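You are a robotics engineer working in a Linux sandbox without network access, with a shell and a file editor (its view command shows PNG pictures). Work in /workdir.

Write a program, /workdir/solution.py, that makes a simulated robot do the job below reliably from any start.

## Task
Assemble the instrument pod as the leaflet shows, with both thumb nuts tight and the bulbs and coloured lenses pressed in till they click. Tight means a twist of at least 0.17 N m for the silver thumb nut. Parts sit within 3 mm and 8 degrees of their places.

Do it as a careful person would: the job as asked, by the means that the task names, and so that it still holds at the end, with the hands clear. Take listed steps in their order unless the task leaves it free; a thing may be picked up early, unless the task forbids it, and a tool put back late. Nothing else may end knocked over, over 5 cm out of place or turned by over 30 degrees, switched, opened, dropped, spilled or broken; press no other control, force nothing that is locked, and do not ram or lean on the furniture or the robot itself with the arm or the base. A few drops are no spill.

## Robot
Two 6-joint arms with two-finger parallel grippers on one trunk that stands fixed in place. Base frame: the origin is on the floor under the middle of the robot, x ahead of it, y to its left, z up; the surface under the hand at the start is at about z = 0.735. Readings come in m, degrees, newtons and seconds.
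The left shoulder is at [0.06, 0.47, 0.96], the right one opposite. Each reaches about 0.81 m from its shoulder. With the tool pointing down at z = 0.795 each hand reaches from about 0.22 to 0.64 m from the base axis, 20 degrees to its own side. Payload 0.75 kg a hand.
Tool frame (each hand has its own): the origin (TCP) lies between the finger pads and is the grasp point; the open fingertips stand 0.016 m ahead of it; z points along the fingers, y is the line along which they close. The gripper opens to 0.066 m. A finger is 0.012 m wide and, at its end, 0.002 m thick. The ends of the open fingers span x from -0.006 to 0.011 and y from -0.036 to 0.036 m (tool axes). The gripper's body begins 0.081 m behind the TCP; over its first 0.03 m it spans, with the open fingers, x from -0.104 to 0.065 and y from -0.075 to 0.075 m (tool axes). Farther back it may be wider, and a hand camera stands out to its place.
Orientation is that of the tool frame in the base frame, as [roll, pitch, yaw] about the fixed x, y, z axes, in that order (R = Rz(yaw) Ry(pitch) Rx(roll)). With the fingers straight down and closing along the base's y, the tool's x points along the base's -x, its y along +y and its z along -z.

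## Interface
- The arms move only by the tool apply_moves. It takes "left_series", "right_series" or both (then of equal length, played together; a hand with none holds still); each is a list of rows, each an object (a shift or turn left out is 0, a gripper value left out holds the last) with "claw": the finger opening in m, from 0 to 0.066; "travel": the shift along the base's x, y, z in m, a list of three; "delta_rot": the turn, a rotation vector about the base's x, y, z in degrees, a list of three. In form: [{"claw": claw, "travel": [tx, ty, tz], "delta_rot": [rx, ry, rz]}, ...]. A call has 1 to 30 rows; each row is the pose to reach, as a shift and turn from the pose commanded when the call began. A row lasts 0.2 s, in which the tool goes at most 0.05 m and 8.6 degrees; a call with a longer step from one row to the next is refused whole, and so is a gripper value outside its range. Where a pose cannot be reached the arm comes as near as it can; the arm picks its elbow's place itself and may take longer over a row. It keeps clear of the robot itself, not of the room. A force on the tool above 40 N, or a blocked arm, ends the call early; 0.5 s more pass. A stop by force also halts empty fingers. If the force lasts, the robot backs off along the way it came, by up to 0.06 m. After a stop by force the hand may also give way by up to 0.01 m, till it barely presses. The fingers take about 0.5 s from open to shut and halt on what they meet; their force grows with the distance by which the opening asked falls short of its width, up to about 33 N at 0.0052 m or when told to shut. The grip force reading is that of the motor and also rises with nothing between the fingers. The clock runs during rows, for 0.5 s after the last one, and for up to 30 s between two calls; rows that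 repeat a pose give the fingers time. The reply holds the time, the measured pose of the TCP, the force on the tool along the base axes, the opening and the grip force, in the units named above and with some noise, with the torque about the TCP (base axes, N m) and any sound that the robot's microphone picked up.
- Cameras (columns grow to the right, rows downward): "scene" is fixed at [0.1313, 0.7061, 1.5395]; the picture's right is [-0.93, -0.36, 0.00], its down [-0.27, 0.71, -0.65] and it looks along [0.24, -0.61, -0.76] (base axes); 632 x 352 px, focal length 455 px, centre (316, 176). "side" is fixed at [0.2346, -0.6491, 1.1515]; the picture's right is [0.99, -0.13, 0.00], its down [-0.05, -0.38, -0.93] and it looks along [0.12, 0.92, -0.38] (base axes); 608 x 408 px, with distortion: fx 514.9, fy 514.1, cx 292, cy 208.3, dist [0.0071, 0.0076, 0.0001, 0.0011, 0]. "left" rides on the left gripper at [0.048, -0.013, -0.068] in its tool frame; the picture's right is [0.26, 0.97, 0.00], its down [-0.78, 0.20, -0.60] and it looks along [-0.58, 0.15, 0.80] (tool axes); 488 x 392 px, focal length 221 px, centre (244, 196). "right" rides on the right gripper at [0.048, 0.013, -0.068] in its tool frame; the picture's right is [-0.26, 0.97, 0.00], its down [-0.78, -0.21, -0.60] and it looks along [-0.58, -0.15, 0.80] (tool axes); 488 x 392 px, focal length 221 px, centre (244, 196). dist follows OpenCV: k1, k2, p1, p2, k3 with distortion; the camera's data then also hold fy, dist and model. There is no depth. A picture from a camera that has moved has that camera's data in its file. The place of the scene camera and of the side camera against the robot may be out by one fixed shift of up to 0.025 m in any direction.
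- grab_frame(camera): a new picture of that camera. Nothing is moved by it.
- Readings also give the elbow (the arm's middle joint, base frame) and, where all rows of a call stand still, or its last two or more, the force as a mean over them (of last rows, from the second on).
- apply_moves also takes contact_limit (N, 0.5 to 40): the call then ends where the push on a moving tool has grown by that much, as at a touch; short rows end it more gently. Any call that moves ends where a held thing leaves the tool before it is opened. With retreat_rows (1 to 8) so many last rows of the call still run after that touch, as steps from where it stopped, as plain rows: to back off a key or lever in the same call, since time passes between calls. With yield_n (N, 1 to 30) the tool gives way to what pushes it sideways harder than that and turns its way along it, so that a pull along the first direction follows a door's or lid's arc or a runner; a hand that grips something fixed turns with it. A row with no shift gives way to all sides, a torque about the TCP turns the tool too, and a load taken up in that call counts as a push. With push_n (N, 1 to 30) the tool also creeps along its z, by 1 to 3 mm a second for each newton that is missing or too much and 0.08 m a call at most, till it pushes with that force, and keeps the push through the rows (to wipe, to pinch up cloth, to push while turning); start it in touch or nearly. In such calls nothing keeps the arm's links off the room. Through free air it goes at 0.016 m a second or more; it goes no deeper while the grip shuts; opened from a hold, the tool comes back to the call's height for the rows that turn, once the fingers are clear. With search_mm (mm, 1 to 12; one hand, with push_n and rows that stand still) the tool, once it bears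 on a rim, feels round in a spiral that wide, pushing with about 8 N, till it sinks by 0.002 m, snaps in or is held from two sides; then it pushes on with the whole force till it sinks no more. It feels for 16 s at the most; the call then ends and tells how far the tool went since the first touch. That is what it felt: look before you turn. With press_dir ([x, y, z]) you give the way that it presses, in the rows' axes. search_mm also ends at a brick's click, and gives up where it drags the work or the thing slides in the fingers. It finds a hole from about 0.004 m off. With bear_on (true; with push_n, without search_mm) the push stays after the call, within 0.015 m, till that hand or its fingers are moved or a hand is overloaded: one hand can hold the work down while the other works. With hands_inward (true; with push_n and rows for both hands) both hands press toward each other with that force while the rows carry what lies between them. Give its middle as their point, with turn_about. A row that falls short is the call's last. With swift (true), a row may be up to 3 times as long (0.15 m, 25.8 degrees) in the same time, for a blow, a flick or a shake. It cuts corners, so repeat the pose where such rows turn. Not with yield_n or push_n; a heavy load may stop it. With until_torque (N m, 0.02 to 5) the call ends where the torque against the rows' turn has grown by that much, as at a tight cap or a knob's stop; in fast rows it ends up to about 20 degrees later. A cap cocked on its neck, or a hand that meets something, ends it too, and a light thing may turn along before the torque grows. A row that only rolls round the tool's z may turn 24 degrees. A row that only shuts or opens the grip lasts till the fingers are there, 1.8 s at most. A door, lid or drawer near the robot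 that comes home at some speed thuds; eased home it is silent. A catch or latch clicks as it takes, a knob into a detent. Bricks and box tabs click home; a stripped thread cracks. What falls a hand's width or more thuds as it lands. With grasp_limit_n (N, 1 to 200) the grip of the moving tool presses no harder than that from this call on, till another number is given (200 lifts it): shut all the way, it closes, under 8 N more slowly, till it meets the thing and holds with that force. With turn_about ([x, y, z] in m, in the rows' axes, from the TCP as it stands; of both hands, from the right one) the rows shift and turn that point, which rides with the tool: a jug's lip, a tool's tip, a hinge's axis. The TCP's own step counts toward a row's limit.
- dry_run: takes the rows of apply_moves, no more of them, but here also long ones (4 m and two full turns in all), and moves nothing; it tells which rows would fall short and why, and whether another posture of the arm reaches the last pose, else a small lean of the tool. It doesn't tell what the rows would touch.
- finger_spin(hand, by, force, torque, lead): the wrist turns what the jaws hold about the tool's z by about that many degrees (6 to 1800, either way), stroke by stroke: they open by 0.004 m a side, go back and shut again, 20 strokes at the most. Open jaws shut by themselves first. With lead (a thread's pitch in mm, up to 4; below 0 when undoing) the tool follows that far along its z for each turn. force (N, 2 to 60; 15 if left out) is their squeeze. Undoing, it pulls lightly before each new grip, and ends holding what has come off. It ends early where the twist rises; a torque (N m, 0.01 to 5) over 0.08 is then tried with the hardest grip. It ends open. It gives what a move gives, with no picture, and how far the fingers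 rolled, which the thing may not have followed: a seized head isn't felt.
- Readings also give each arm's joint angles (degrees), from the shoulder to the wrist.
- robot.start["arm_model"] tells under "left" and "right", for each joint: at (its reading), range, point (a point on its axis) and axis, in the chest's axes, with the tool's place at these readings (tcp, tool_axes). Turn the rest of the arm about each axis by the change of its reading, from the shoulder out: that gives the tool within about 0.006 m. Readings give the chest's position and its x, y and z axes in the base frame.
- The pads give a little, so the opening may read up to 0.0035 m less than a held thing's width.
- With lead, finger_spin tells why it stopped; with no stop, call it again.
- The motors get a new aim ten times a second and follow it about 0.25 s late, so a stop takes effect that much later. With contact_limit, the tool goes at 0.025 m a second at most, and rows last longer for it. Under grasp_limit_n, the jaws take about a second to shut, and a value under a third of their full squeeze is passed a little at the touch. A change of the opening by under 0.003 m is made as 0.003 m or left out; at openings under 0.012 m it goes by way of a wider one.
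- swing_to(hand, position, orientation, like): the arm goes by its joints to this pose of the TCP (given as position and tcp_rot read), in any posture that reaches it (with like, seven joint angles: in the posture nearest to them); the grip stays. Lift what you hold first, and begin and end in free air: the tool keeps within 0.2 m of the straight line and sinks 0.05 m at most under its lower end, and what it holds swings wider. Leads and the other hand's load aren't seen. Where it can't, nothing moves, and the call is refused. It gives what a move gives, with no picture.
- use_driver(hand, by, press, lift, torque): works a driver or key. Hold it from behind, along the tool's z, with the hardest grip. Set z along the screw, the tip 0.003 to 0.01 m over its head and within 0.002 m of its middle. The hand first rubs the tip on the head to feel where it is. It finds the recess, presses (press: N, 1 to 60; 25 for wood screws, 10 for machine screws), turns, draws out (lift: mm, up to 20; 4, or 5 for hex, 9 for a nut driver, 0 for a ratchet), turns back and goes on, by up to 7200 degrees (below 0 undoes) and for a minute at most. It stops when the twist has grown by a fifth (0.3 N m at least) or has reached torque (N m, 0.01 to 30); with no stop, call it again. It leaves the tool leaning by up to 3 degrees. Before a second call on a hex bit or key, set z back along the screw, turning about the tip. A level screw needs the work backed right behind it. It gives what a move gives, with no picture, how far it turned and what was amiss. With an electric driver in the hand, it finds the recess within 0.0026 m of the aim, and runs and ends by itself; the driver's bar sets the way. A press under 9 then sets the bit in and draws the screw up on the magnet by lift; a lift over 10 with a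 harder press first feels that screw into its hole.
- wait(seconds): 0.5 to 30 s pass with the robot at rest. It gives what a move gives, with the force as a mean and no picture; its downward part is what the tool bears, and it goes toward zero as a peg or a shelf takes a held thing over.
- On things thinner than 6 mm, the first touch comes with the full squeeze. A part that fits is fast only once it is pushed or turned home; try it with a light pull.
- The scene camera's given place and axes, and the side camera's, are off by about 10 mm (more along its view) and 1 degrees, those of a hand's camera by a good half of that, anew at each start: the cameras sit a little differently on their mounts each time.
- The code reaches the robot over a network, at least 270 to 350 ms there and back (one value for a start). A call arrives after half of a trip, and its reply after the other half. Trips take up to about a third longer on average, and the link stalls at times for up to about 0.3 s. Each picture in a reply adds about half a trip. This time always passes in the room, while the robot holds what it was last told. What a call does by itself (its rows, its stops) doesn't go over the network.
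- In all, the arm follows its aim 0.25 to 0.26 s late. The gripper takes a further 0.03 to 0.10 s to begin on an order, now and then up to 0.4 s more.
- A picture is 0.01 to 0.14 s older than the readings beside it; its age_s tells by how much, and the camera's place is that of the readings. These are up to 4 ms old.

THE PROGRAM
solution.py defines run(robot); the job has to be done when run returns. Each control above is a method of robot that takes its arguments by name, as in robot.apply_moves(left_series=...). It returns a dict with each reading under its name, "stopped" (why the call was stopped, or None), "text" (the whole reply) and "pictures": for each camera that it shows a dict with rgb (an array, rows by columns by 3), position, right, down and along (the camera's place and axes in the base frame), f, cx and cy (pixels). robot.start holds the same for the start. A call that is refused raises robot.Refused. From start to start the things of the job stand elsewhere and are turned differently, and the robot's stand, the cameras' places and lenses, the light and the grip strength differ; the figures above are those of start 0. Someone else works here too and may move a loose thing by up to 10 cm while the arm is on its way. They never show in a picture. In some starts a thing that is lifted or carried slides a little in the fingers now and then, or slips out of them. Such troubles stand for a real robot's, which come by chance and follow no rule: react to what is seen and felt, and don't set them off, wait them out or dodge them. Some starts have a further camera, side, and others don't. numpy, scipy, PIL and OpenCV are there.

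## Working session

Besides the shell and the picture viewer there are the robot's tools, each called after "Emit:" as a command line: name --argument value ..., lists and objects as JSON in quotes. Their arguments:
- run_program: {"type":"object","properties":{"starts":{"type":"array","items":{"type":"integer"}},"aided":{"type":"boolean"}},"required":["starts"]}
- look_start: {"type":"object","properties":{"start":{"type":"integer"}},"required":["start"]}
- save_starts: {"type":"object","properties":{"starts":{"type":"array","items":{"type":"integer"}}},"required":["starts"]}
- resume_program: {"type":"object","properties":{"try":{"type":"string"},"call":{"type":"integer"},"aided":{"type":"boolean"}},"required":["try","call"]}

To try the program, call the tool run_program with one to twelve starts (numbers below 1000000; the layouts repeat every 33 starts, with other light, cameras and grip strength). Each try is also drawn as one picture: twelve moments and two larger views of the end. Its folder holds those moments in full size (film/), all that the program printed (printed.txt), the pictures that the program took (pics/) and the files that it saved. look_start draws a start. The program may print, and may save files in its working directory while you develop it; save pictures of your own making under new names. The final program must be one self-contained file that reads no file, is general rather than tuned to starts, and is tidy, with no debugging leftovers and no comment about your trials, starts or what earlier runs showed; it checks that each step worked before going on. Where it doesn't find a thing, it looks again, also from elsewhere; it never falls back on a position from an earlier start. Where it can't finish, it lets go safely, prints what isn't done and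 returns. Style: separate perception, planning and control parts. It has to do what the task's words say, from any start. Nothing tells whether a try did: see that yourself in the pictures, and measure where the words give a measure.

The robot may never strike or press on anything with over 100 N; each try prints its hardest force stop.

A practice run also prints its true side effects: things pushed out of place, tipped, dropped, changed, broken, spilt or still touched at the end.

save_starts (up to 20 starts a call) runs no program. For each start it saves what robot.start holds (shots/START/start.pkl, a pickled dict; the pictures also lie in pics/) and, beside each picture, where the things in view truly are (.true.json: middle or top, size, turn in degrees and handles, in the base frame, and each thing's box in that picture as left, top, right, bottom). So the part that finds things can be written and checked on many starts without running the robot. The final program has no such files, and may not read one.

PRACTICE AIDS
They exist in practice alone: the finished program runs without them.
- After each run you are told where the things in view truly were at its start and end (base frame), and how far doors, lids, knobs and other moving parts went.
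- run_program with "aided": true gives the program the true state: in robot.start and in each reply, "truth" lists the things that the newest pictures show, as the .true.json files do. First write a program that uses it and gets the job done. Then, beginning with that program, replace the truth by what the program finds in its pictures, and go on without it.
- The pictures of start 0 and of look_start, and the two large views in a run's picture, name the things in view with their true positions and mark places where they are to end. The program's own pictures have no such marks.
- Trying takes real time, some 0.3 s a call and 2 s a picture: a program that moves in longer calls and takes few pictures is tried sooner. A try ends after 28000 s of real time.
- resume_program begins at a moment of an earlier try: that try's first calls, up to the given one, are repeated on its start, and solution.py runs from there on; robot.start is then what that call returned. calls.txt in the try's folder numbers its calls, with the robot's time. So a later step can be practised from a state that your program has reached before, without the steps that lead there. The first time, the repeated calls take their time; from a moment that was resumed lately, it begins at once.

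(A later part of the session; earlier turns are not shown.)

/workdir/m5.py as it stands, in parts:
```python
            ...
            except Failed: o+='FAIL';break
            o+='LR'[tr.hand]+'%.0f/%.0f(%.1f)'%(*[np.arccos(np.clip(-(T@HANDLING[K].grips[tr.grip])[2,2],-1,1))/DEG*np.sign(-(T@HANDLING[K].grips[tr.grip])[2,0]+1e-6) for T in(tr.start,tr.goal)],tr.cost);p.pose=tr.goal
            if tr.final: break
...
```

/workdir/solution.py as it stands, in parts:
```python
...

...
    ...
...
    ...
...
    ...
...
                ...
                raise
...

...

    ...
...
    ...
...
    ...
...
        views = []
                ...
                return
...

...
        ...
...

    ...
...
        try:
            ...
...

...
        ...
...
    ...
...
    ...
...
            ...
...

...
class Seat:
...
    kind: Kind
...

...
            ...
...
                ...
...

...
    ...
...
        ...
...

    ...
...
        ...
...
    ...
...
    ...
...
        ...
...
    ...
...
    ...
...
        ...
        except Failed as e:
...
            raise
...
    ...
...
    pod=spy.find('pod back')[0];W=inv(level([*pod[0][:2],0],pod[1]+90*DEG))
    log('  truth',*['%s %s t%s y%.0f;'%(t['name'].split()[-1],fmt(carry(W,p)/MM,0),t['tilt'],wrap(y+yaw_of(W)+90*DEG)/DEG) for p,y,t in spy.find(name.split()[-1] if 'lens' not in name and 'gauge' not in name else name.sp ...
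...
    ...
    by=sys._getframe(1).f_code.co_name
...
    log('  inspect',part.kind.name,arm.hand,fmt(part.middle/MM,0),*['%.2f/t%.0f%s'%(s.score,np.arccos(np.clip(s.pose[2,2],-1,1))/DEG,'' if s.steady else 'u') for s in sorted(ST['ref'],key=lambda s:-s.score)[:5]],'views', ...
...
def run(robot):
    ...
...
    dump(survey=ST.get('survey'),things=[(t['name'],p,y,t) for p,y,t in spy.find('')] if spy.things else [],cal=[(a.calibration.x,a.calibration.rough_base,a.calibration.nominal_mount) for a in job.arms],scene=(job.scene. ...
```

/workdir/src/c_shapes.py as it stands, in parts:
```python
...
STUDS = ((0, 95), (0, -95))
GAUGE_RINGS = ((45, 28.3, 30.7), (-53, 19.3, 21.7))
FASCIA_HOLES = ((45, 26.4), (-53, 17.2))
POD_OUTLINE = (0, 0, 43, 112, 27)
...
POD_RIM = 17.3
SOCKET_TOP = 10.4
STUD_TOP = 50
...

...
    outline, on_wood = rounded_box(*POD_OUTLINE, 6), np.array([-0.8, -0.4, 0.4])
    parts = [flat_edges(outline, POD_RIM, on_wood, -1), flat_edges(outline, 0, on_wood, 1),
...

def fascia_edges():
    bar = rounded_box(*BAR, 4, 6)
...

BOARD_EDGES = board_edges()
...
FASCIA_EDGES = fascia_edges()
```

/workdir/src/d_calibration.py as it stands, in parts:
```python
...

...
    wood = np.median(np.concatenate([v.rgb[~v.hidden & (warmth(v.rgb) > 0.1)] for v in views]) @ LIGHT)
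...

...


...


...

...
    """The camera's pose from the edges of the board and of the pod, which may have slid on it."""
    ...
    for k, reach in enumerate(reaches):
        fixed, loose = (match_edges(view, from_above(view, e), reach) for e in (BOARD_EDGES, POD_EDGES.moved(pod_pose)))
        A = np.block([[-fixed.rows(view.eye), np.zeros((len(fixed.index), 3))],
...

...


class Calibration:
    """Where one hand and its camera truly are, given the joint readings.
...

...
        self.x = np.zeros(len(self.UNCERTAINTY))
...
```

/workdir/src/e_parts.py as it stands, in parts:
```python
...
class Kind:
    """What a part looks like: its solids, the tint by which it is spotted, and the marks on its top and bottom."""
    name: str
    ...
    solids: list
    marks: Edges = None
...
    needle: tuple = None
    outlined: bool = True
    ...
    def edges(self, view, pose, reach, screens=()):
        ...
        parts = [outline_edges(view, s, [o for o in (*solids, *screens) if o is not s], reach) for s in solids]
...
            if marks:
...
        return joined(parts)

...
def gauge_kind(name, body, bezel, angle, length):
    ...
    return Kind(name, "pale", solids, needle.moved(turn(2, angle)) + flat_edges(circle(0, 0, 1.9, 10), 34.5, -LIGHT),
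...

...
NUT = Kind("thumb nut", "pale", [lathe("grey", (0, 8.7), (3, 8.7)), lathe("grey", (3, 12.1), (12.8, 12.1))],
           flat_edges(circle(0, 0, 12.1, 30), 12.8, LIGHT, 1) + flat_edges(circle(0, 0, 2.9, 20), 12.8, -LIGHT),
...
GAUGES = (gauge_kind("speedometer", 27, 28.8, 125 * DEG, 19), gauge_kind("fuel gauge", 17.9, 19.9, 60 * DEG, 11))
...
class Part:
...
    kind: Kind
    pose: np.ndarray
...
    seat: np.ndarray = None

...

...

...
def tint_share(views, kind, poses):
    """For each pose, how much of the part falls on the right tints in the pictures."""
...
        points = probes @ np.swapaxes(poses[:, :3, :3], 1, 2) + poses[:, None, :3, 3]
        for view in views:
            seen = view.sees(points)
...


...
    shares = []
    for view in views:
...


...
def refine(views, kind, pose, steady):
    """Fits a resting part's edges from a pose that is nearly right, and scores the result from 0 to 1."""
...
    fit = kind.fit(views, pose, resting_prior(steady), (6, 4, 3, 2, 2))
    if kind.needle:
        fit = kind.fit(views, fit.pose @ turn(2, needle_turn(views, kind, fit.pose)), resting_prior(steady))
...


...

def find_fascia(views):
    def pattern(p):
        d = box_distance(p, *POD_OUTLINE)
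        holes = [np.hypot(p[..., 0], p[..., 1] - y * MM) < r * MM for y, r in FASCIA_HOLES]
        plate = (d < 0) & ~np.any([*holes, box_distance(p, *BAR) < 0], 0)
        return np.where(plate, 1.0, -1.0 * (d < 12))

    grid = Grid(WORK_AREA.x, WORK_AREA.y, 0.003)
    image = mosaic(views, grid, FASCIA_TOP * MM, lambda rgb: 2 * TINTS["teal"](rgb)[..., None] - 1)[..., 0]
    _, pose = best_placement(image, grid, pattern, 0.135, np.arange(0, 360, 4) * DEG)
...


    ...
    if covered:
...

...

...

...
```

View /workdir/v/a.png

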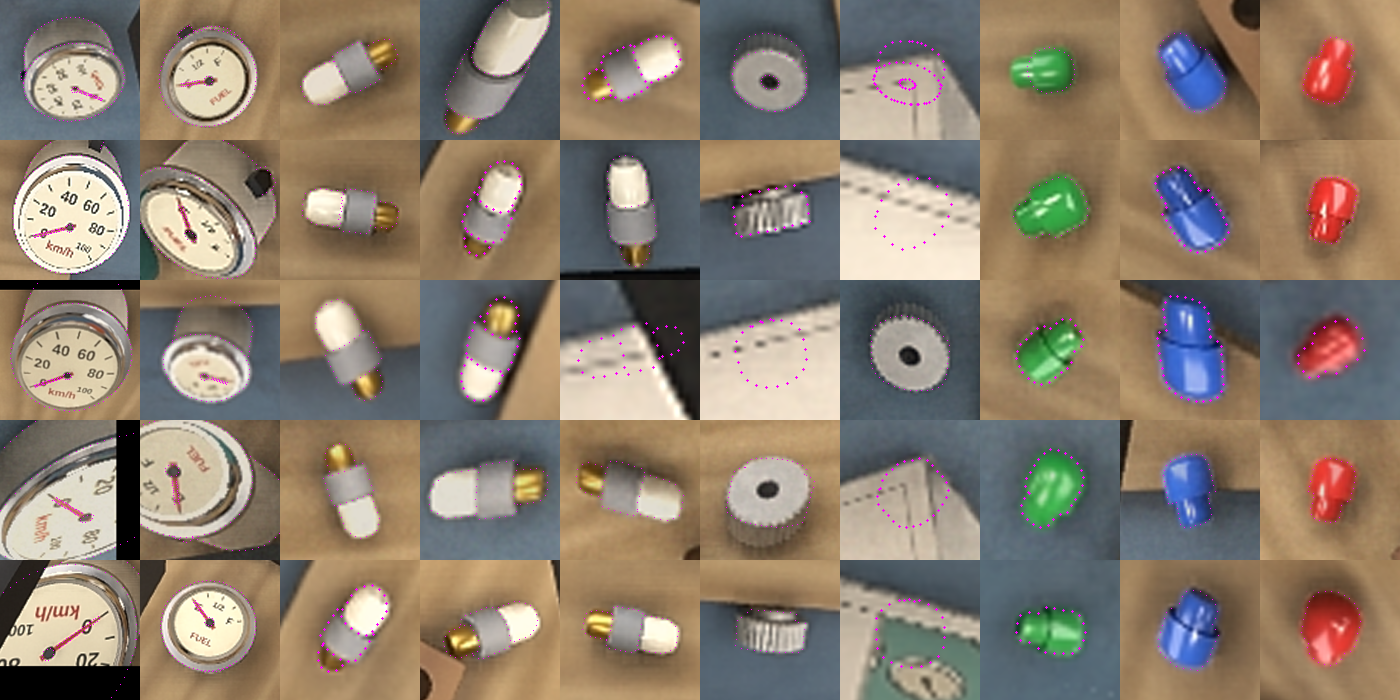

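```bash
cd /workdir; python3 - <<'E'
s=open('src/e_parts.py').read()
s=s.replace("WORK_AREA = Grid((-0.21, 0.26), (-0.43, 0.43), 0.002)","WORK_AREA = Grid((-0.21, 0.245), (-0.43, 0.43), 0.002)")
s=s.replace('''    marks: Edges = None
    needle''','''    marks: Edges = None
    under_marks: Edges = None
    needle''').replace("and marks that show from above.","and the marks on its top and bottom.")
s=s.replace('''        if self.marks:
            marks = self.marks.moved(pose)
            parts.append(unscreened(view, marks.only(unit(view.eye - marks.points) @ pose[:3, 2] > 0.3), screens))
''','''        for marks, up in ((self.marks, pose[:3, 2]), (self.under_marks, -pose[:3, 2])):
            if marks:
                marks = marks.moved(pose)
                parts.append(unscreened(view, marks.only(unit(view.eye - marks.points) @ up > 0.3), screens))
''')
s=s.replace('''                (angle, length))''','''                needle=(angle, length))''')
s=s.replace('''flat_edges(circle(0, 0, 2.9, 14), 12.8, -LIGHT))''','''flat_edges(circle(0, 0, 2.9, 20), 12.8, -LIGHT),
           flat_edges(circle(0, 0, 2.9, 20), 0, -LIGHT))''')
s=s.replace('''    total = count = 0
    for tint, probes in kind.probes:
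        points = probes @ np.swapaxes(poses[:, :3, :3], 1, 2) + poses[:, None, :3, 3]
        for view in views:
            seen = view.sees(points)
            total = total + (TINTS[tint](view.colours(view.project(points))) * seen).sum(1)
            count = count + 0.7 * seen.sum(1) + 0.3 * len(probes)
    return total / count
''','''    totals, counts = np.zeros((2, len(kind.probes), len(poses)))
    for total, count, (tint, probes) in zip(totals, counts, kind.probes):
        points = probes @ np.swapaxes(poses[:, :3, :3], 1, 2) + poses[:, None, :3, 3]
        for view in views:
            seen = view.sees(points)
            total += (TINTS[tint](view.colours(view.project(points))) * seen).sum(1)
            count += 0.7 * seen.sum(1) + 0.3 * len(probes)
    return totals.sum(0) / counts.sum(0) * (1 if kind.keyed else ramp((totals / counts).min(0), -0.2, 0.3))


def isolation(views, kind, pose):
    """How little of the part's tint there is right around it in the pictures."""
    shares = []
    for view in views:
        inner, outer = (silhouette(view, [carry(pose, kind.corners)], grow) for grow in (2, 6))
        around = view.rgb[outer & ~inner & ~view.hidden]
        shares.append(TINTS[kind.tint](around).mean() if len(around) else 0)
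    return ramp(np.mean(shares), 0.75, 0.1)
''')
s=s.replace('''    return Sighting(fit.pose, steady, np.sqrt(fit.share * tint_share(views, kind, fit.pose[None])[0]) - 0.05 * (not steady))
''','''    score = np.sqrt(fit.share * tint_share(views, kind, fit.pose[None])[0]) * isolation(views, kind, fit.pose)
    return Sighting(fit.pose, steady, score - 0.05 * (not steady))
''')
s=s.replace('''    fit = kind.fit(views, pose, resting_prior(steady), (6, 4, 3, 2, 2))
    if kind.needle:''','''    if kind is FASCIA:
        fit = kind.fit(views, pose, resting_prior(steady), (10, 7, 5, 3, 2, 2))
        return Sighting(fit.pose, steady, fit.share - 0.05 * (not steady))
    fit = kind.fit(views, pose, resting_prior(steady), (6, 4, 3, 2, 2))
    if kind.needle:''')
s=s[:s.index('def find_fascia')]+'''def find_fascia(views):
    def pattern(p):
        d = box_distance(p, *POD_OUTLINE)
        holes = [np.hypot(p[..., 0], p[..., 1] - y * MM) < r * MM for y, r in FASCIA_HOLES]
        plate = (d < 0) & ~np.any([*holes, box_distance(p, *BAR) < 0], 0)
        return np.where(plate, 1.0, -1.0 * (d < 12))

    grid = Grid(WORK_AREA.x, WORK_AREA.y, 0.003)
    image = mosaic(views, grid, FASCIA_TOP * MM, lambda rgb: 2 * TINTS["teal"](rgb)[..., None] - 1)[..., 0]
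    _, pose = best_placement(image, grid, pattern, 0.135, np.arange(0, 360, 4) * DEG)
    views = best_views(views, pose[:3, 3], 4) or views
    return max((refine(views, FASCIA, pose @ turn(2, yaw), steady) for yaw in (0, np.pi) for steady in (True, False)),
               key=lambda s: s.score)


def rough_pod(views, covered):
    """The pod's pose to within a few millimetres, by its dark back or by the fascia that covers it."""
    if covered:
        tint, height = "teal", (POD_RIM + FASCIA_TOP) * MM
    else:
        tint, height = "black", 0.01
    grid = Grid((-0.16, 0.18), (-0.26, 0.26), 0.003)
    image = mosaic(views, grid, height, lambda rgb: 2 * TINTS[tint](rgb)[..., None] - 1)[..., 0]

    def pattern(p):
        d = box_distance(p, *POD_OUTLINE)
        return np.where(d < 0, 1.0, -1.5 * (d < 15))

    return best_placement(image, grid, pattern, 0.135, np.arange(-45, 46, 3) * DEG)[1]


def find_parts(views, kind, count, floor):
    """Up to count parts of a kind, the surest first."""
    if kind is FASCIA:
        found = [find_fascia(views)]
    else:
        close = [(spot, best_views(views, spot, 3)) for spot in spots(views, kind, count + 5)]
        found = [recognise(near, kind, spot, floor, 2) for spot, near in close if near]
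    parts = []
    for sighting in sorted(found, key=lambda s: -s.score):
        part = Part(kind, sighting.pose, sighting.steady)
        if sighting.score > 0.45 and all(np.linalg.norm(part.middle - p.middle) > 1.6 * kind.radius for p in parts):
            parts.append(part)
    return parts[:count]


class Scene:
    """What is known of the pod and the parts."""
    POD_BOX = slab("black", *((z, rounded_box(*POD_OUTLINE, 8)) for z in (0, POD_RIM)))

    def __init__(self):
        self.pod = np.eye(4)
        self.parts = []

    def fitted(self, *kinds):
        return [p for p in self.parts if p.seat is not None and (not kinds or p.kind in kinds)]

    def loose(self, *kinds):
        return [p for p in self.parts if p.seat is None and (not kinds or p.kind in kinds)]

    def floor(self, points):
        """The height at which something would come to rest over these points."""
        height = floor_height(points)
        for x, y, _ in RACKS:
            height = np.where(box_distance(points, x, y, *RACK_HALF) < -1, 0.01, height)
        for pose, top in [(self.pod, POD_FLOOR)] + [(p.pose, FASCIA_TOP) for p in self.parts if p.kind is FASCIA]:
            height = np.where(box_distance(carry(inv(pose), points), *POD_OUTLINE) < -1, pose[2, 3] + top * MM, height)
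        return height

    def see_pod(self, views, guess=None):
        """The pod's pose as these pictures show it, or None. The pose that is kept is made level."""
        covers = self.fitted(FASCIA)
        edges = FASCIA_EDGES.moved(covers[0].seat) if covers else POD_EDGES
        screens = [s.moved(p.seat) for p in self.fitted(*((NUT, *LENSES.values()) if covers else ()))
                   for s in p.kind.solids]

        def edges_for(view, pose, _):
            return unscreened(view, from_above(view, edges.moved(pose)), [s.moved(pose) for s in screens])

        prior = spread([5 * MM, 5 * MM, MM], [0.3 * DEG, 0.3 * DEG, 3 * DEG])
        fit = fit_shape(views, edges_for, self.pod if guess is None else guess, prior, (12, 8, 6, 4, 3, 2, 2))
        if fit.share < 0.55 or fit.good < 30:
            return None
        self.pod = level([*fit.pose[:2, 3], 0], yaw_of(fit.pose))
        for part in self.fitted():
            part.pose = self.pod @ part.seat
        return fit.pose

    def take_stock(self, views, wanted, inside_pod=False):
        """Finds loose parts until there are as many of each kind as wanted, if the pictures show them."""
        known = [s for p in self.parts if not (inside_pod and p.kind is FASCIA) for s in p.solids]
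        views = [masked(v, known + ([] if inside_pod else [self.POD_BOX.moved(self.pod)])) for v in views]
        for kind, count in wanted.items():
            missing = count - sum(p.kind is kind for p in self.parts)
            found = find_parts(views, kind, missing, self.floor) if missing else []
            self.parts += found
            views = [masked(v, [s for p in found for s in p.solids]) for v in views] if found else views
'''
s=s.replace('''    """A part and where it is; seat is its pose in the pod's frame once it has been fitted."""
    kind: Kind
    pose: np.ndarray
''','''    """A part, its pose, whether it rests level, and its pose in the pod's frame once it has been fitted."""
    kind: Kind
    pose: np.ndarray
    steady: bool = True
''')
s+='''

def see_held(view, mount, held, opening):
    """Fits a held part's pose in the tool frame. It may have slid between the fingers, but hardly across them."""
    view, fingers = View(view.rgb, view.focal, view.centre, mount), finger_solids(opening)
    snug = held.kind.fit([view], held.pose, spread([1.5 * MM, 0.5 * MM, MM], 1.5 * DEG), (4, 3, 2, 2), fingers)
    if snug.share > 0.8:
        return snug
    loose = [held.kind.fit([view], shift(slide) @ held.pose, spread([4 * MM, MM, 4 * MM], [3 * DEG, 8 * DEG, 3 * DEG]),
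                           (9, 7, 5, 4, 3, 2, 2), fingers) for slide in (0 * Z, 4 * MM * Z, 3 * MM * X, -3 * MM * X)]
    best = max(loose, key=lambda fit: fit.share)
    return best if best.share > snug.share + 0.1 else snug
'''
open('src/e_parts.py','w').write(s)

s=open('src/c_shapes.py').read()
old=s[s.index('def pod_edges'):s.index('def fascia_edges')]
new=old.replace('def pod_edges(sockets=True, rings=(0, 1)):\n    """The pod back, with those sockets and gauge rings that are still in sight."""\n','def pod_edges():\n').replace('(GAUGE_RINGS[k] for k in rings)','GAUGE_RINGS').replace('SOCKETS if sockets else ()','SOCKETS')
s=s.replace(old,new).replace("BOARD_EDGES = board_edges()\n","BOARD_EDGES = board_edges()\nPOD_EDGES = pod_edges()\n").replace("POD_RIM = 17.3\n","POD_FLOOR = 3\nPOD_RIM = 17.3\n")
open('src/c_shapes.py','w').write(s)

s=open('src/f_planning.py').read()
s=s.replace(s[s.index('class Scene:'):s.index('def roomy_opening')],'''def obstacles_for(scene, part):
    """Points on everything but the given part."""
    return np.vstack([FIXED_OBSTACLES, carry(scene.pod, POD_SKIN),
                      *(carry(p.pose, p.kind.skin) for p in scene.parts if p is not part)])


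''')
s=s.replace('''    hand: int
    grip: np.ndarray
''','''    hand: int
    grip: int
''').replace("the hand (by index), the grip,","the hand and the grip by index,")
s=s.replace('''def plan_transfer(calibrations, kind, pose, seat, obstacles):
    """The first carry of the cheapest chain that brings a part to its seat, with up to two stops on the way."""
    stop_cost, grips = 1.5, HANDLING[kind].grips
''','''def plan_transfer(calibrations, kind, pose, seat, obstacles, bias=0.0, held=False):
    """The first carry of the cheapest chain that brings a part to its seat, with up to two stops on the way.

    bias adds to the cost of the first hand and grip; for a part that is held already it is their whole cost.
    """
    stop_cost, grips = 1.5, HANDLING[kind].grips
''').replace("total = start.best()[:, 0] + np.array(values)","total = (0 if held else start.best()[:, 0]) + bias + np.array(values)")
s=s.replace('''        if all([sites.confirm(*key) for sites, *key in chain]):
            ends = [sites.choice(*key) for sites, *key in chain[:2]]
            return Transfer(hand, grips[grip], *ends[0], *ends[1], legs == 0, total.min())
''','''        if all([sites.confirm(*key) for sites, *key in chain[held:]]):
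            first = (pose, None) if held else start.choice(*chain[0][1:])
            return Transfer(hand, grip, *first, *chain[1][0].choice(*chain[1][1:]), legs == 0, total.min())
''')
s=s.replace('''def viewpoints(calibration, target, distance, yaws, tilts):
    """Tool poses from which the camera sees the target clear of the fingers."""
    mount = calibration.mount()
    spot = carry(mount, distance * unit(np.array([0, -0.36, 1])))
    return tool_pose(target, yaws, tilts) @ shift(-spot)
''','''def viewpoints(calibration, start, target, distance, yaw, tilt, opening, load):
    """Postures, the best first, in which the camera sees the target clear of the fingers.

    The yaw is counted from the arm's own heading to the target.
    """
    yaws, tilts = (a.ravel() * DEG for a in np.meshgrid(np.arange(-40, 41, 10), np.arange(-30, 31, 5)))
    spot = carry(calibration.mount(), distance * unit(np.array([0, -0.36, 1])))
    poses = tool_pose(target, heading_to(calibration, target) + yaw + yaws, tilt + tilts) @ shift(-spot)
    poses = shift(np.maximum(SAFE_HEIGHT - lowest(poses, opening, load), 0)[:, None] * Z) @ poses
    q, cost = postures(calibration, poses)
    cost = 0.3 * cost + (yaws / (25 * DEG)) ** 2 + (tilts / (15 * DEG)) ** 2 + 0.2 * np.nan_to_num(abs(q - start).max(1))
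    order = np.argsort(cost)[:25]
    return q[order[np.isfinite(cost[order])]]
''')
s=s.replace("lambda pitch: np.where(abs(pitch) < 60, 1.0 * (pitch > 0), np.inf))","lambda pitch: np.where(abs(pitch) < 60, 2.0 * (pitch > 0), np.inf))")
open('src/f_planning.py','w').write(s)

s=open('src/g_control.py').read()
s=s.replace('''        self.robot, self.reply = robot, robot.start
''','''        self.robot, self.reply = robot, robot.start
        self.sounds = []
''').replace('''from None
        return self.reply
''','''from None
        for line in self.reply["text"].splitlines():
            if line.startswith("heard:"):
                self.sounds += line[len("heard:"):].replace(",", " ").split()
        return self.reply
''').replace('"""The robot and its latest readings."""','"""The robot, its latest readings, and the sounds that it has heard."""')
s=s.replace('''        self.calibration = Calibration(hand, inv(start) @ camera_pose(link.reply["pictures"][hand]))
''','''        self.calibration = Calibration(hand, inv(start) @ camera_pose(link.reply["pictures"][hand]), USUAL_BASE)
''').replace("        self.held = None\n","        self.held = None\n        self.parked = False\n",1)
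s=s.replace('''        for stop in stops:
            start = self.q
''','''        self.parked = False
        for stop in stops:
            start = self.q
''')
s=s.replace('''    def park(self):
        self.travel(inverse(self.hand, tool_pose([0.3, 0.44 * SIDE[self.hand], 1.05], 0, 0)))
''','''    def park(self):
        if not self.parked:
            self.travel(inverse(self.hand, tool_pose([0.3, 0.44 * SIDE[self.hand], 1.05], 0, 0)))
            self.parked = True

    def look_at(self, target, distance, yaw=0, tilt=0):
        """A picture of a place from about the given direction (degrees), or None if the arm can't get there."""
        for q in viewpoints(self.calibration, self.q, np.asarray(target, float), distance, yaw * DEG, tilt * DEG,
                            self.opening, self.load):
            stops = route(self.calibration, self.q, q, self.opening, self.load)
            if stops:
                self.swing(*stops)
                return self.look()
        return None

    def settle(self, goal, within, step=0.004, tries=3):
        """Goes to a pose, and corrects while the tool is farther off than within along the world's axes."""
        for _ in range(tries):
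            self.line(goal, step)
            if np.all(abs(gap(goal, self.pose)[:3]) < within):
                break

    def push(self, pose, start, end):
        """Holds the tool to a pose while its downward push goes from one force to another."""
        q = self.calibration.joints(pose, self.bend)
        forces = np.linspace(start, end, 2 + int(abs(end - start) / 2.5))[1:]
        return self.command([self.holding(q, force) for force in (*forces, end)])
''')
s=s.replace('''        return self.follow(path, claw, **options)

    def swing''','''        if not self.follow(path, claw, **options):
            raise Failed(f"the {self.hand} arm fell short: {self.link.reply['stopped'] or 'out of reach'}")

    def swing''')
open('src/g_control.py','w').write(s)

s=open('src/d_calibration.py').read()
s=s.replace('''    def __init__(self, hand, mount):
        self.hand, self.nominal_mount, self.rough_base = hand, mount, np.eye(4)''','''    def __init__(self, hand, mount, rough_base):
        self.hand, self.nominal_mount, self.rough_base = hand, mount, rough_base''')
s=s.replace('''def find_board(views, height):
    """Rough pose of the wooden board, with the dark pod on it, on the blue table."""''','''def find_board(views):
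    """Rough pose of the wooden board, with the dark pod on it, on the blue table; None if it isn't there."""''')
s=s.replace('''    grid = Grid((0.1, 0.8), (-0.6, 0.6), 0.004)
    score, pose = best_placement(mosaic(views, grid, height, feature), grid, pattern, 0.38,
                                 np.arange(-16, 17, 2) * DEG)
    return shift(height * Z) @ pose if score > 0.15 else None
''','''    grid = Grid((-0.3, 0.4), (-0.6, 0.6), 0.004)
    score, pose = best_placement(mosaic(views, grid, 0, feature), grid, pattern, 0.38, np.arange(-16, 17, 2) * DEG)
    return pose if score > 0.15 else None


def wood_colour(views):
    grid = Grid((-0.11, 0.15), (-0.29, 0.29), 0.006)
    bare = box_distance(grid.points(0), 58, 0, 115, 125) > 0
    tops = [top_view(view, grid, 0) for view in views]
    return np.median(np.concatenate([rgb[(seen > 0) & bare & (warmth(rgb) > 0.1)] for rgb, seen in tops]), 0)
''')
s=s.replace("def fit_camera(view, pod, pod_pose, prior, reaches):","def fit_camera(view, pod_pose, prior, reaches):").replace("pod.moved(pod_pose)","POD_EDGES.moved(pod_pose)")
s=s.replace('''class Calibration:''','''USUAL_BASE = shift([-0.39, -0.03, -0.745])


class Calibration:''')
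open('src/d_calibration.py','w').write(s)
E
cat > src/h_task.py <<'E'


# ======================================================================================
# The job: getting to know the arms and the table
# ======================================================================================

FIRST_LOOKS = ((-0.12, 0.16, 0.33, 0, -10), (0.03, 0.16, 0.33, 0, 0), (0.16, 0.16, 0.33, 0, 15))
SURVEY = ((0.15, 0.27, 0.25, 0, 20), (0.03, 0.15, 0.22, -60, 20), (-0.04, 0.3, 0.22, -95, 0), (0, 0.08, 0.2, -150, -40),
          (-0.1, 0.02, 0.25, -20, 10), (-0.08, 0.22, 0.22, 0, 20), (0.12, 0.1, 0.24, 0, 35), (0.03, 0.15, 0.22, 60, 20),
          (0.06, 0.33, 0.22, 95, 0), (0, 0.08, 0.2, 150, -40))
STOCK = {FASCIA: 1, GAUGES[0]: 1, GAUGES[1]: 1, BULB: 3, NUT: 2, **{kind: 1 for kind in LENSES.values()}}


def tour(arm, looks, swerve=0):
    """Pictures of the arm's half of the table, each with the joint readings."""
    for x, y, distance, yaw, tilt in looks:
        view = arm.look_at([x, y * SIDE[arm.hand], 0], distance, yaw + swerve, tilt)
        if view:
            yield view, arm.q


def calibrate(arm, swerve):
    """Learns the arm's and its camera's errors from pictures of the board, and returns those pictures."""
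    calibration = arm.calibration = Calibration(arm.hand, arm.calibration.nominal_mount, arm.calibration.rough_base)
    shots = list(tour(arm, FIRST_LOOKS, swerve))

    def posed():
        return [View(v.rgb, v.focal, v.centre, calibration.tool(q) @ calibration.mount(), v.hidden) for v, q in shots]

    def learn(k):
        reaches = (20, 14, 10, 7, 5, 3, 2, 2) if len(calibration.sightings) < 7 else (7, 5, 3, 2, 2)
        fit = fit_camera(posed()[k], np.eye(4), spread(20 * MM, 4 * DEG), reaches)
        if fit.share > 0.6:
            calibration.add(shots[k][1], fit)

    first = shots[0][0]
    fingers = View(np.max([v.rgb for v, _ in shots], 0), first.focal, first.centre, calibration.mount())
    mount = fit_mount(fingers, arm.opening)
    calibration.add(None, mount)
    board = find_board(posed())
    if mount.share < 0.7 or board is None:
        raise Failed(f"the {arm.hand} camera did not make out the fingers and the board")
    calibration.rough_base = inv(board) @ calibration.rough_base
    for k in np.roll(range(len(shots)), -1):
        learn(k)
    if len(calibration.sightings) < 3:
        raise Failed(f"the {arm.hand} camera's pictures did not match the board")
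    for shot in tour(arm, SURVEY, swerve):
        shots.append(shot)
        learn(-1)
    if (np.linalg.norm(calibration.errors(calibration.x), axis=1) < 8).sum() < 9:
        raise Failed(f"the {arm.hand} arm could not be calibrated")
    views = posed()
    gain = (WOOD / wood_colour(views)).astype(np.float32)
    arm.white_balance = arm.white_balance * gain
    return [View(v.rgb * gain, v.focal, v.centre, v.pose, v.hidden) for v in views]


def persist(tries, action):
    """Calls action(attempt) until it works."""
    for attempt in range(tries):
        try:
            return action(attempt)
        except Failed as trouble:
            if attempt == tries - 1:
                raise
            print(f"Trying again: {trouble}")


class Bench:
    """Both arms and the scene: finds parts, picks them up and sets them down."""

    def __init__(self, robot):
        self.link = Link(robot)
        self.arms = [Arm(self.link, hand) for hand in SIDE]
        self.scene = Scene()

    def use(self, arm):
        """Gets the other arm out of the way."""
        for other in self.arms:
            if other is not arm:
                other.park()
        return arm

    def nearest(self, point):
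        return min(self.arms, key=lambda arm: np.linalg.norm(arm.calibration.shoulder() - point))

    def survey(self):
        views = []
        for arm in self.arms:
            views += persist(4, lambda attempt: calibrate(self.use(arm), (0, 20, -20, 35)[attempt]))
        if self.scene.see_pod(best_views(views, 0 * Z, 4)) is None:
            self.find_pod(self.nearest(0 * Z))
        self.scene.take_stock(views, STOCK)

    def search(self, kind, around=None):
        """Looks for a missing part: first around a place, then over the whole table, and from other sides."""
        rounds = [[(self.nearest(around), around, yaw, 10) for yaw in (0, 60, -60)]] if around is not None else []
        for yaw, tilt in ((0, 10), (50, 20)):
            rounds.append([(arm, (x, y * SIDE[arm.hand], 0), yaw, tilt) for arm in self.arms
                           for x, y in ((-0.1, 0.07), (0.02, 0.05), (0.15, 0.1), (0.15, 0.3), (-0.08, 0.3))])
        for looks in rounds:
            views = [self.use(arm).look_at(target, 0.25, yaw, tilt) for arm, target, yaw, tilt in looks]
            views = [v for v in views if v]
            for inside_pod in (False, True) if views else ():
                self.scene.take_stock(views, {kind: STOCK[kind]}, inside_pod)
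                if sum(p.kind is kind for p in self.scene.parts) == STOCK[kind]:
                    return

    def find_pod(self, arm):
        """Looks for the pod from above when it is not where it was."""
        views = []
        for yaw, tilt in ((0, 10), (50, 20), (-50, 20)):
            views += filter(None, [self.use(arm).look_at(self.scene.pod[:3, 3], 0.27, yaw, tilt)])
            if views and self.scene.see_pod(views, rough_pod(views, self.scene.fitted(FASCIA))) is not None:
                return
        raise Failed("the pod was not found")

    def inspect(self, arm, part):
        """Takes a close look at a loose part from two sides and updates its pose. Returns the pictures."""
        kind, views = part.kind, []
        distance = 0.15 + 1.2 * min(kind.radius, 0.06)
        for looks in (((0, 0), (55, 20)), ((-55, 20),)):
            views += filter(None, [self.use(arm).look_at(part.middle, distance, *look) for look in looks])
            if not views:
                continue
            found = [refine(views, kind, part.pose, steady) for steady in {part.steady, False}]
            found.append(find_fascia(views) if kind is FASCIA else recognise(views, kind, part.middle, self.scene.floor, 5))
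            best = max(found, key=lambda s: s.score)
            if best.score > (0.72 if len(views) < 3 else 0.55):
                part.pose, part.steady = best.pose, best.steady
                return views
        self.scene.parts.remove(part)
        self.search(kind, part.middle * (1, 1, 0))
        raise Failed(f"the {kind.name} was not where it had been")

    def plan(self, part, seat, bias=0.0, held=False):
        return plan_transfer([arm.calibration for arm in self.arms], part.kind, part.pose, self.scene.pod @ seat,
                             obstacles_for(self.scene, part), bias, held)

    def prepare(self, part, seat):
        """Has the part inspected by the arm that is to pick it up. Returns the plan and the pictures."""
        try:
            hand = self.plan(part, seat).hand
        except Failed:
            hand = self.arms.index(self.nearest(part.middle))
        for loyalty in (0.7, 10):
            views = self.inspect(self.arms[hand], part)
            transfer = self.plan(part, seat, loyalty * (np.arange(2) != hand)[:, None])
            if transfer.hand == hand:
                return transfer, views
            hand = transfer.hand
        raise Failed(f"neither hand can take the {part.kind.name}")

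    def pick(self, part, transfer, views):
        arm, kind = self.arms[transfer.hand], part.kind
        grip = HANDLING[kind].grips[transfer.grip]
        arm.grip(transfer.opening)
        arm.hover(transfer.start @ grip)
        arm.line(shift((0.012 + 0.5 * kind.height) * Z) @ transfer.start @ grip)
        view = arm.look()
        if refine([view], kind, transfer.start, part.steady).score < 0.3:
            raise Failed(f"the {kind.name} has moved")
        part.pose = kind.fit([*views, view], transfer.start, resting_prior(part.steady)).pose
        arm.settle(part.pose @ grip, 1.3 * MM, 0.005)
        arm.grip(0)
        arm.held = Part(kind, inv(arm.pose) @ part.pose)
        self.check_hold(arm, arm.look())
        arm.rise()
        self.check_hold(arm, arm.look())

    def check_hold(self, arm, view):
        """Makes sure that the part is between the fingers, and updates its pose there."""
        kind = arm.held.kind
        if not -5 * MM < arm.opening - HANDLING[kind].width < 2.5 * MM:
            raise Failed(f"the {kind.name} is not held as it should be")
        arm.held.pose = see_held(view, arm.calibration.mount(), arm.held, arm.opening).pose

    def let_go(self, arm, part, opening):
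        part.pose = arm.pose @ arm.held.pose
        arm.grip(opening)
        arm.held = None
        arm.rise()

    def set_down(self, arm, part, transfer):
        arm.hover(transfer.goal @ inv(arm.held.pose))
        self.check_hold(arm, arm.look())
        pose = transfer.goal @ inv(arm.held.pose)
        arm.line(shift(0.008 * Z) @ pose)
        arm.line(shift(-1.5 * MM * Z) @ pose, 0.003)
        self.let_go(arm, part, transfer.release)
        part.pose, part.steady = transfer.goal, True

    def bring(self, part, seat):
        """Brings a part over its seat, by way of the board if need be. Returns the arm that holds it and the plan."""
        for _ in range(5):
            transfer, views = self.prepare(part, seat)
            arm = self.arms[transfer.hand]
            self.pick(part, transfer, views)
            for _ in range(3):
                if not transfer.final:
                    break
                planned = self.scene.pod
                arm.hover(transfer.goal @ inv(arm.held.pose))
                if self.scene.see_pod([arm.look()]) is None:
                    self.find_pod(arm)
                elif np.linalg.norm(gap(planned, self.scene.pod) * (1, 1, 1, 0.1, 0.1, 0.1)) < 0.008:
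                    transfer.goal = inv(planned) @ transfer.goal
                    return arm, transfer
                bias = np.full((2, len(HANDLING[part.kind].grips)), np.inf)
                bias[transfer.hand, transfer.grip] = 0
                transfer = self.plan(part, seat, bias, held=True)
            if transfer.final:
                break
            self.set_down(arm, part, transfer)
        raise Failed(f"the {part.kind.name} could not be brought to the pod")


# ======================================================================================
# The job: fitting the parts
# ======================================================================================

@dataclass
class Seat:
    """Where a part belongs in the pod's frame, the height above that at which it enters, and how it is fitted."""
    kind: Kind
    place: tuple
    mouth: float
    way: str

    @property
    def pose(self):
        return shift(np.array(self.place) * MM)


COVER = POD_RIM + FASCIA_TOP
SEATS = [*(Seat(BULB, (x, y, 4.5), 6 * MM, "press") for x, y in SOCKETS),
         *(Seat(kind, (0, ring[0], POD_FLOOR), 9 * MM, "lay") for kind, ring in zip(GAUGES, GAUGE_RINGS)),
         Seat(FASCIA, (0, 0, POD_RIM), 18 * MM, "lay"),
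         *(Seat(NUT, (x, y, COVER), (STUD_TOP - COVER) * MM, "screw") for x, y in STUDS),
         *(Seat(LENSES[tint], (x, BAR[1], POD_RIM + BAR_TOP - 6.5), 6.5 * MM, "press")
           for tint, (x, _) in COLLARS.items())]
NUDGES = np.array([(0, 0, 0), (0, 0, 0), (1, 0, 0), (-1, 0, 0), (0, 1, 0), (0, -1, 0), (1, 1, 0), (-1, -1, 0),
                   (1, -1, 0), (-1, 1, 0)]) * 1.5 * MM


class Assembly(Bench):
    """Fits the parts in the leaflet's order."""

    def height(self, arm, goal):
        """How far the held part is above its goal."""
        return (arm.pose @ arm.held.pose)[2, 3] - goal[2, 3]

    def enter(self, arm, seat, spun, depth):
        """Lowers the held part into its seat's mouth by at least depth, aiming anew until it goes in."""
        goal = self.scene.pod @ spun
        for nudge in NUDGES:
            arm.line(shift((seat.mouth + 0.01) * Z) @ goal @ inv(arm.held.pose))
            view = arm.look()
            self.check_hold(arm, view)
            pod = self.scene.see_pod([view])
            if pod is None:
                raise Failed("the pod has moved")
            goal = pod @ spun
            tool = shift(nudge) @ goal @ inv(arm.held.pose)
            arm.settle(shift((seat.mouth + 0.0035) * Z) @ tool, np.array([0.7, 0.7, 1.5]) * MM)
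            bottom = shift(max(seat.mouth - depth - 2 * MM, 0) * Z) @ tool
            arm.line(bottom, 0.002)
            arm.push(bottom, 0, 3)
            if self.height(arm, goal) < seat.mouth - depth:
                return goal, tool
        raise Failed(f"the {seat.kind.name} would not go into its place")

    def ease(self, arm, force):
        """Takes the push off without pulling."""
        for less in (force / 3, 1):
            if less < force:
                arm.push(arm.pose, force, less)
                force = less

    def press(self, arm, part, seat, transfer):
        self.link.sounds.clear()
        _, tool = self.enter(arm, seat, transfer.goal, 2.5 * MM)
        force = 3
        while force < 30 and "snap" not in self.link.sounds and arm.push(tool, force, force + 3):
            force += 3
        self.ease(arm, force)
        self.let_go(arm, part, transfer.release)
        if "snap" not in self.link.sounds or "pop" in self.link.sounds:
            raise Failed(f"the {part.kind.name} did not click")

    def lay(self, arm, part, seat, transfer):
        self.enter(arm, seat, transfer.goal, seat.mouth - 2.5 * MM)
        self.ease(arm, 3)
        self.let_go(arm, part, transfer.release)

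    def screw(self, arm, part, seat, transfer):
        self.enter(arm, seat, transfer.goal, 2 * MM)
        self.ease(arm, 3)
        for _ in range(6):
            reply = self.link.call("finger_spin", hand=arm.hand, by=720, force=15, torque=0.25, lead=1.25)
            arm.aim = None
            if "twist" in reply["text"]:
                break
        self.let_go(arm, part, transfer.release)

    def confirm(self, arm, part, seat):
        """Checks in a fresh picture that a part sits in its seat."""
        views = list(filter(None, [arm.look_at(part.middle, 0.19, 0, 15)])) or [arm.look()]
        if part.kind is not FASCIA:
            self.scene.see_pod(views)
        sighting = refine(views, part.kind, self.scene.pod @ seat.pose, True)
        error = gap(self.scene.pod @ seat.pose, sighting.pose)
        part.seat, part.pose = seat.pose, self.scene.pod @ seat.pose

    def fit(self, seat):
        if not self.scene.loose(seat.kind):
            self.search(seat.kind)
        if not self.scene.loose(seat.kind):
            raise Failed(f"no {seat.kind.name} was found")
        part = min(self.scene.loose(seat.kind), key=lambda p: np.linalg.norm(p.middle - self.scene.pod[:3, 3]))
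        try:
            arm, transfer = self.bring(part, seat.pose)
            getattr(self, seat.way)(arm, part, seat, transfer)
            self.confirm(arm, part, seat)
        except Failed:
            self.recover(part, seat)
            raise

    def recover(self, part, seat):
        """Leaves both hands empty and in free air; a part that is still held is set down."""
        for arm in self.arms:
            if arm.held and arm.opening < HANDLING[part.kind].width - 6 * MM:
                part.pose, part.steady = arm.pose @ arm.held.pose, False
                part.pose = settled(part.kind, part.pose[None], self.scene.floor)[0]
                arm.held = None
            elif arm.held:
                pose = settled(part.kind, (arm.pose @ arm.held.pose)[None], self.scene.floor)[0]
                arm.line(pose @ inv(arm.held.pose), 0.005)
                self.let_go(arm, part, min(arm.opening + 0.008, MAX_OPENING))
            if lowest(arm.pose, arm.opening, arm.load) < SAFE_HEIGHT - 5 * MM:
                arm.rise()

    def build(self):
        self.survey()
        for seat in SEATS:
            persist(3, lambda _: self.fit(seat))
        for arm in self.arms:
            arm.park()


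def run(robot):
    Assembly(robot).build()
E
cat > x4.py <<'E'
def wrap_(owner,name,before=None,after=None):
    f=getattr(owner,name) if not isinstance(owner,dict) else owner[name]
    def g(*a,**k):
        if before: before(*a,**k)
        try: r=f(*a,**k)
        except Failed as e:
            if name in('plan','inspect','enter','fit'): log('  FAILED in',name,e)
            raise
        if after: after(r,*a,**k)
        return r
    if isinstance(owner,dict): owner[name]=g
    else: setattr(owner,name,g)
G=globals();ST={}
def fmt(x,n=1): return '['+' '.join('%.*f'%(n,v) for v in np.ravel(x))+']'
def tell(name):
    spy=ST['spy']
    if not spy.things: return
    pod=spy.find('pod back')[0];W=inv(level([*pod[0][:2],0],pod[1]+90*DEG))
    log('  truth',*['%s %s t%s y%.0f;'%(t['name'].split()[-1],fmt(carry(W,p)/MM,0),t['tilt'],wrap(y+yaw_of(W)+90*DEG)/DEG) for p,y,t in spy.find(name.split()[-1] if 'lens' not in name and 'gauge' not in name else name.split()[0],True) if np.linalg.norm(carry(W,p)[:2]*[2,1])<.14 and kind_of(t['name'])],'pod',fmt(pod[0][:2]/MM,0),'%.0f'%(pod[1]/DEG+90))
def tilts(tr,K): return '%.0f/%.0f'%tuple(np.arccos(np.clip(-T[2,2],-1,1))/DEG*np.sign(-T[2,0]+1e-6) for T in(tr.start@HANDLING[K].grips[tr.grip],tr.goal@HANDLING[K].grips[tr.grip]))
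wrap_(G,'calibrate',after=lambda r,arm,s:(log('calibrated',arm.hand,len(r),fmt(np.linalg.norm(arm.calibration.errors(arm.calibration.x),axis=1),0)),ST.setdefault('survey',[]).extend(pack(v,h=arm.hand) for v in r)))
wrap_(Scene,'take_stock',after=lambda r,s,*a:log('stock',*['%s%s t%.0f'%(p.kind.name[:5],fmt(p.middle/MM,0),np.arccos(np.clip(p.pose[2,2],-1,1))/DEG) for p in s.loose()]))
_fs=fit_shape
def fit_shape(views,edges_for,pose,*a):
    f=_fs(views,edges_for,pose,*a);ST['fit']=(f,edges_for,pose,views);return f
def pod_seen(r,s,views,*a):
    f,ef,p,_=ST['fit'];mark(ef(views[-1],f.pose,2).points);log('  pod %.2f/%d'%(f.share,f.good),fmt(gap(p,f.pose)/U6))
wrap_(Scene,'see_pod',after=pod_seen)
_refine=refine
def refine(views,kind,pose,steady):
    s=_refine(views,kind,pose,steady);ST.setdefault('ref',[]).append(s)
    by=sys._getframe(1).f_code.co_name
    if by in('pick','confirm'): mark(kind.edges(views[-1],s.pose,2).points);log('  %s score %.2f'%(by,s.score),fmt(untwist(s.pose@inv(pose),carry(pose,kind.middle))/U6))
    if by=='confirm': tell(kind.name)
    return s
def inspected(r,b,arm,part):
    for k,v in enumerate(r): mark(part.kind.edges(v,part.pose,2).points,k-len(r))
    log('  inspect',part.kind.name,arm.hand,fmt(part.middle/MM,0),*['%.2f/t%.0f%s'%(s.score,np.arccos(np.clip(s.pose[2,2],-1,1))/DEG,'' if s.steady else 'u') for s in sorted(ST['ref'],key=lambda s:-s.score)[:5]],'views',len(r))
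wrap_(Bench,'inspect',before=lambda *a:ST.update(ref=[]),after=inspected)
def held_seen(f,view,mount,held,opening):
    w=View(view.rgb,view.focal,view.centre,mount);mark(carry(view.pose@inv(mount),held.kind.edges(w,f.pose,2,finger_solids(opening)).points))
    log('  held %.2f/%d'%(f.share,f.good),fmt(untwist(f.pose@inv(held.pose),held.middle)/U6),'open %.1f'%(opening/MM))
wrap_(G,'see_held',after=held_seen)
wrap_(Bench,'pick',before=lambda b,p,tr,v:log('PICK',p.kind.name,b.arms[tr.hand].hand,'final' if tr.final else 'relay',tilts(tr,p.kind),'cost %.1f open %.0f/%.0f'%(tr.cost,tr.opening/MM,tr.release/MM)))
wrap_(Bench,'plan');wrap_(Assembly,'enter');wrap_(Assembly,'fit',before=lambda b,s:log('SEAT',s.kind.name,s.place))
wrap_(Arm,'settle',after=lambda r,arm,goal,*a,**k:log('  settle',fmt(gap(goal,arm.pose)/U6)))
wrap_(Arm,'push',after=lambda r,arm,pose,a,b:log('  push %.0f'%b,fmt(gap(pose,arm.pose)/U6),fmt(arm.link.reply[arm.hand+'_ft_force'],0)))
wrap_(Assembly,'height',after=lambda r,b,arm,goal:(log('  height %.1f'%(r/MM)),arm.look(),tell(arm.held.kind.name)))
_print=print
def print(*a): log('PRINT',*a)
def run(robot):
    spy=ST['spy']=Spy(robot);job=Assembly(spy)
    try: job.build()
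    except Exception: log(traceback.format_exc()[-900:])
    log('END cpu %.0f'%time.process_time(),'fitted',len(job.scene.fitted()))
    dump(survey=ST.get('survey'),things=[(t['name'],p,y,t) for p,y,t in spy.find('')] if spy.things else [],cal=[(a.calibration.x,a.calibration.rough_base,a.calibration.nominal_mount) for a in job.arms],scene=(job.scene.pod,[(p.kind.name,p.pose,p.steady,p.seat) for p in job.scene.parts]))
E
sed -i "s/if not re.match(r'(Done|Moved|The arm (went|swung))',l)/if not re.match(r'(Done|Moved|stops so far|The arm (went|swung))',l)/" devkit.py
python3 build.py x4.py; python3 -m pyflakes solution.py 2>/dev/null | head; sed -i 's/Calibration(h,np.eye(4));c.rough_base=W/Calibration(h,np.eye(4),W)/; s/sc.obstacles(p)/obstacles_for(sc,p)/; s/T@tr.grip/T@HANDLING[K].grips[tr.grip]/g' m5.py; python3 m5.py 1 4; python3 - <<'E'
from dv import *
import time
R=pickle.load(open('RUNS.pkl','rb'))
for D in [R[k] for k in(0,1,2,3,5)]:
    t0=time.time();V=[e['v'] for e in D['V'] if e['tag']=='survey'];sc=Scene();print(sc.see_pod(best_views(V,0*Z,4)) is not None,rough_pod(V,False)[:2,3]/MM,end=' ');sc.take_stock(V,STOCK)
    print(*['%s %.0f'%(p.kind.name[:4],min(np.linalg.norm(p.middle-c)/MM for n,c,y,t in D['things'] if p.kind.name.split()[0] in n)) for p in sc.parts],'%.0fs'%(time.time()-t0))
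E
```

```text
1 47s bulb:FAIL bulb:L23/23(3.0)L45/-45(1.3) bulb:L0/0(3.3)L45/-45(1.8) spee:L-15/-15(0.1) fuel:L30/30(0.6) fasc:R-22/-22(0.4) thum:R-22/-22(2.0)L0/0(0.0) thum:R0/0(0.0) gree:R0/0(2.0)R45/-45(0.5) blue:R38/-52(0.6) red :R38/-52(1.0)
4 30s bulb:L38/-52(2.0) bulb:L38/-52(1.3) bulb:L-30/-30(3.1)L52/-38(1.3) spee:L0/0(0.0) fuel:L30/30(0.6) fasc:L-38/-38(1.4) thum:R15/15(2.4)L0/0(0.0) thum:R0/0(0.0) gree:R38/-52(1.2) blue:R38/-52(1.7) red :FAIL
True [ 2. -2.] fasc 1 spee 2 fuel 1 bulb 0 bulb 1 bulb 1 thum 1 thum 5 gree 4 blue 0 red  1 24s
True [2. 1.] fasc 1 spee 2 fuel 3 bulb 3 bulb 1 bulb 1 thum 2 thum 5 gree 1 blue 1 red  1 21s
True [2. 1.] fasc 1 spee 2 fuel 2 bulb 1 bulb 1 bulb 1 thum 455 thum 5 gree 1 blue 1 red  1 22s
True [2. 1.] fasc 1 spee 2 fuel 1 bulb 1 bulb 2 bulb 1 thum 5 thum 6 gree 0 blue 1 red  1 22s
True [2. 1.] fasc 2 spee 1 fuel 2 bulb 1 bulb 1 bulb 1 thum 2 thum 7 gree 1 blue 1 red  1 23s
```

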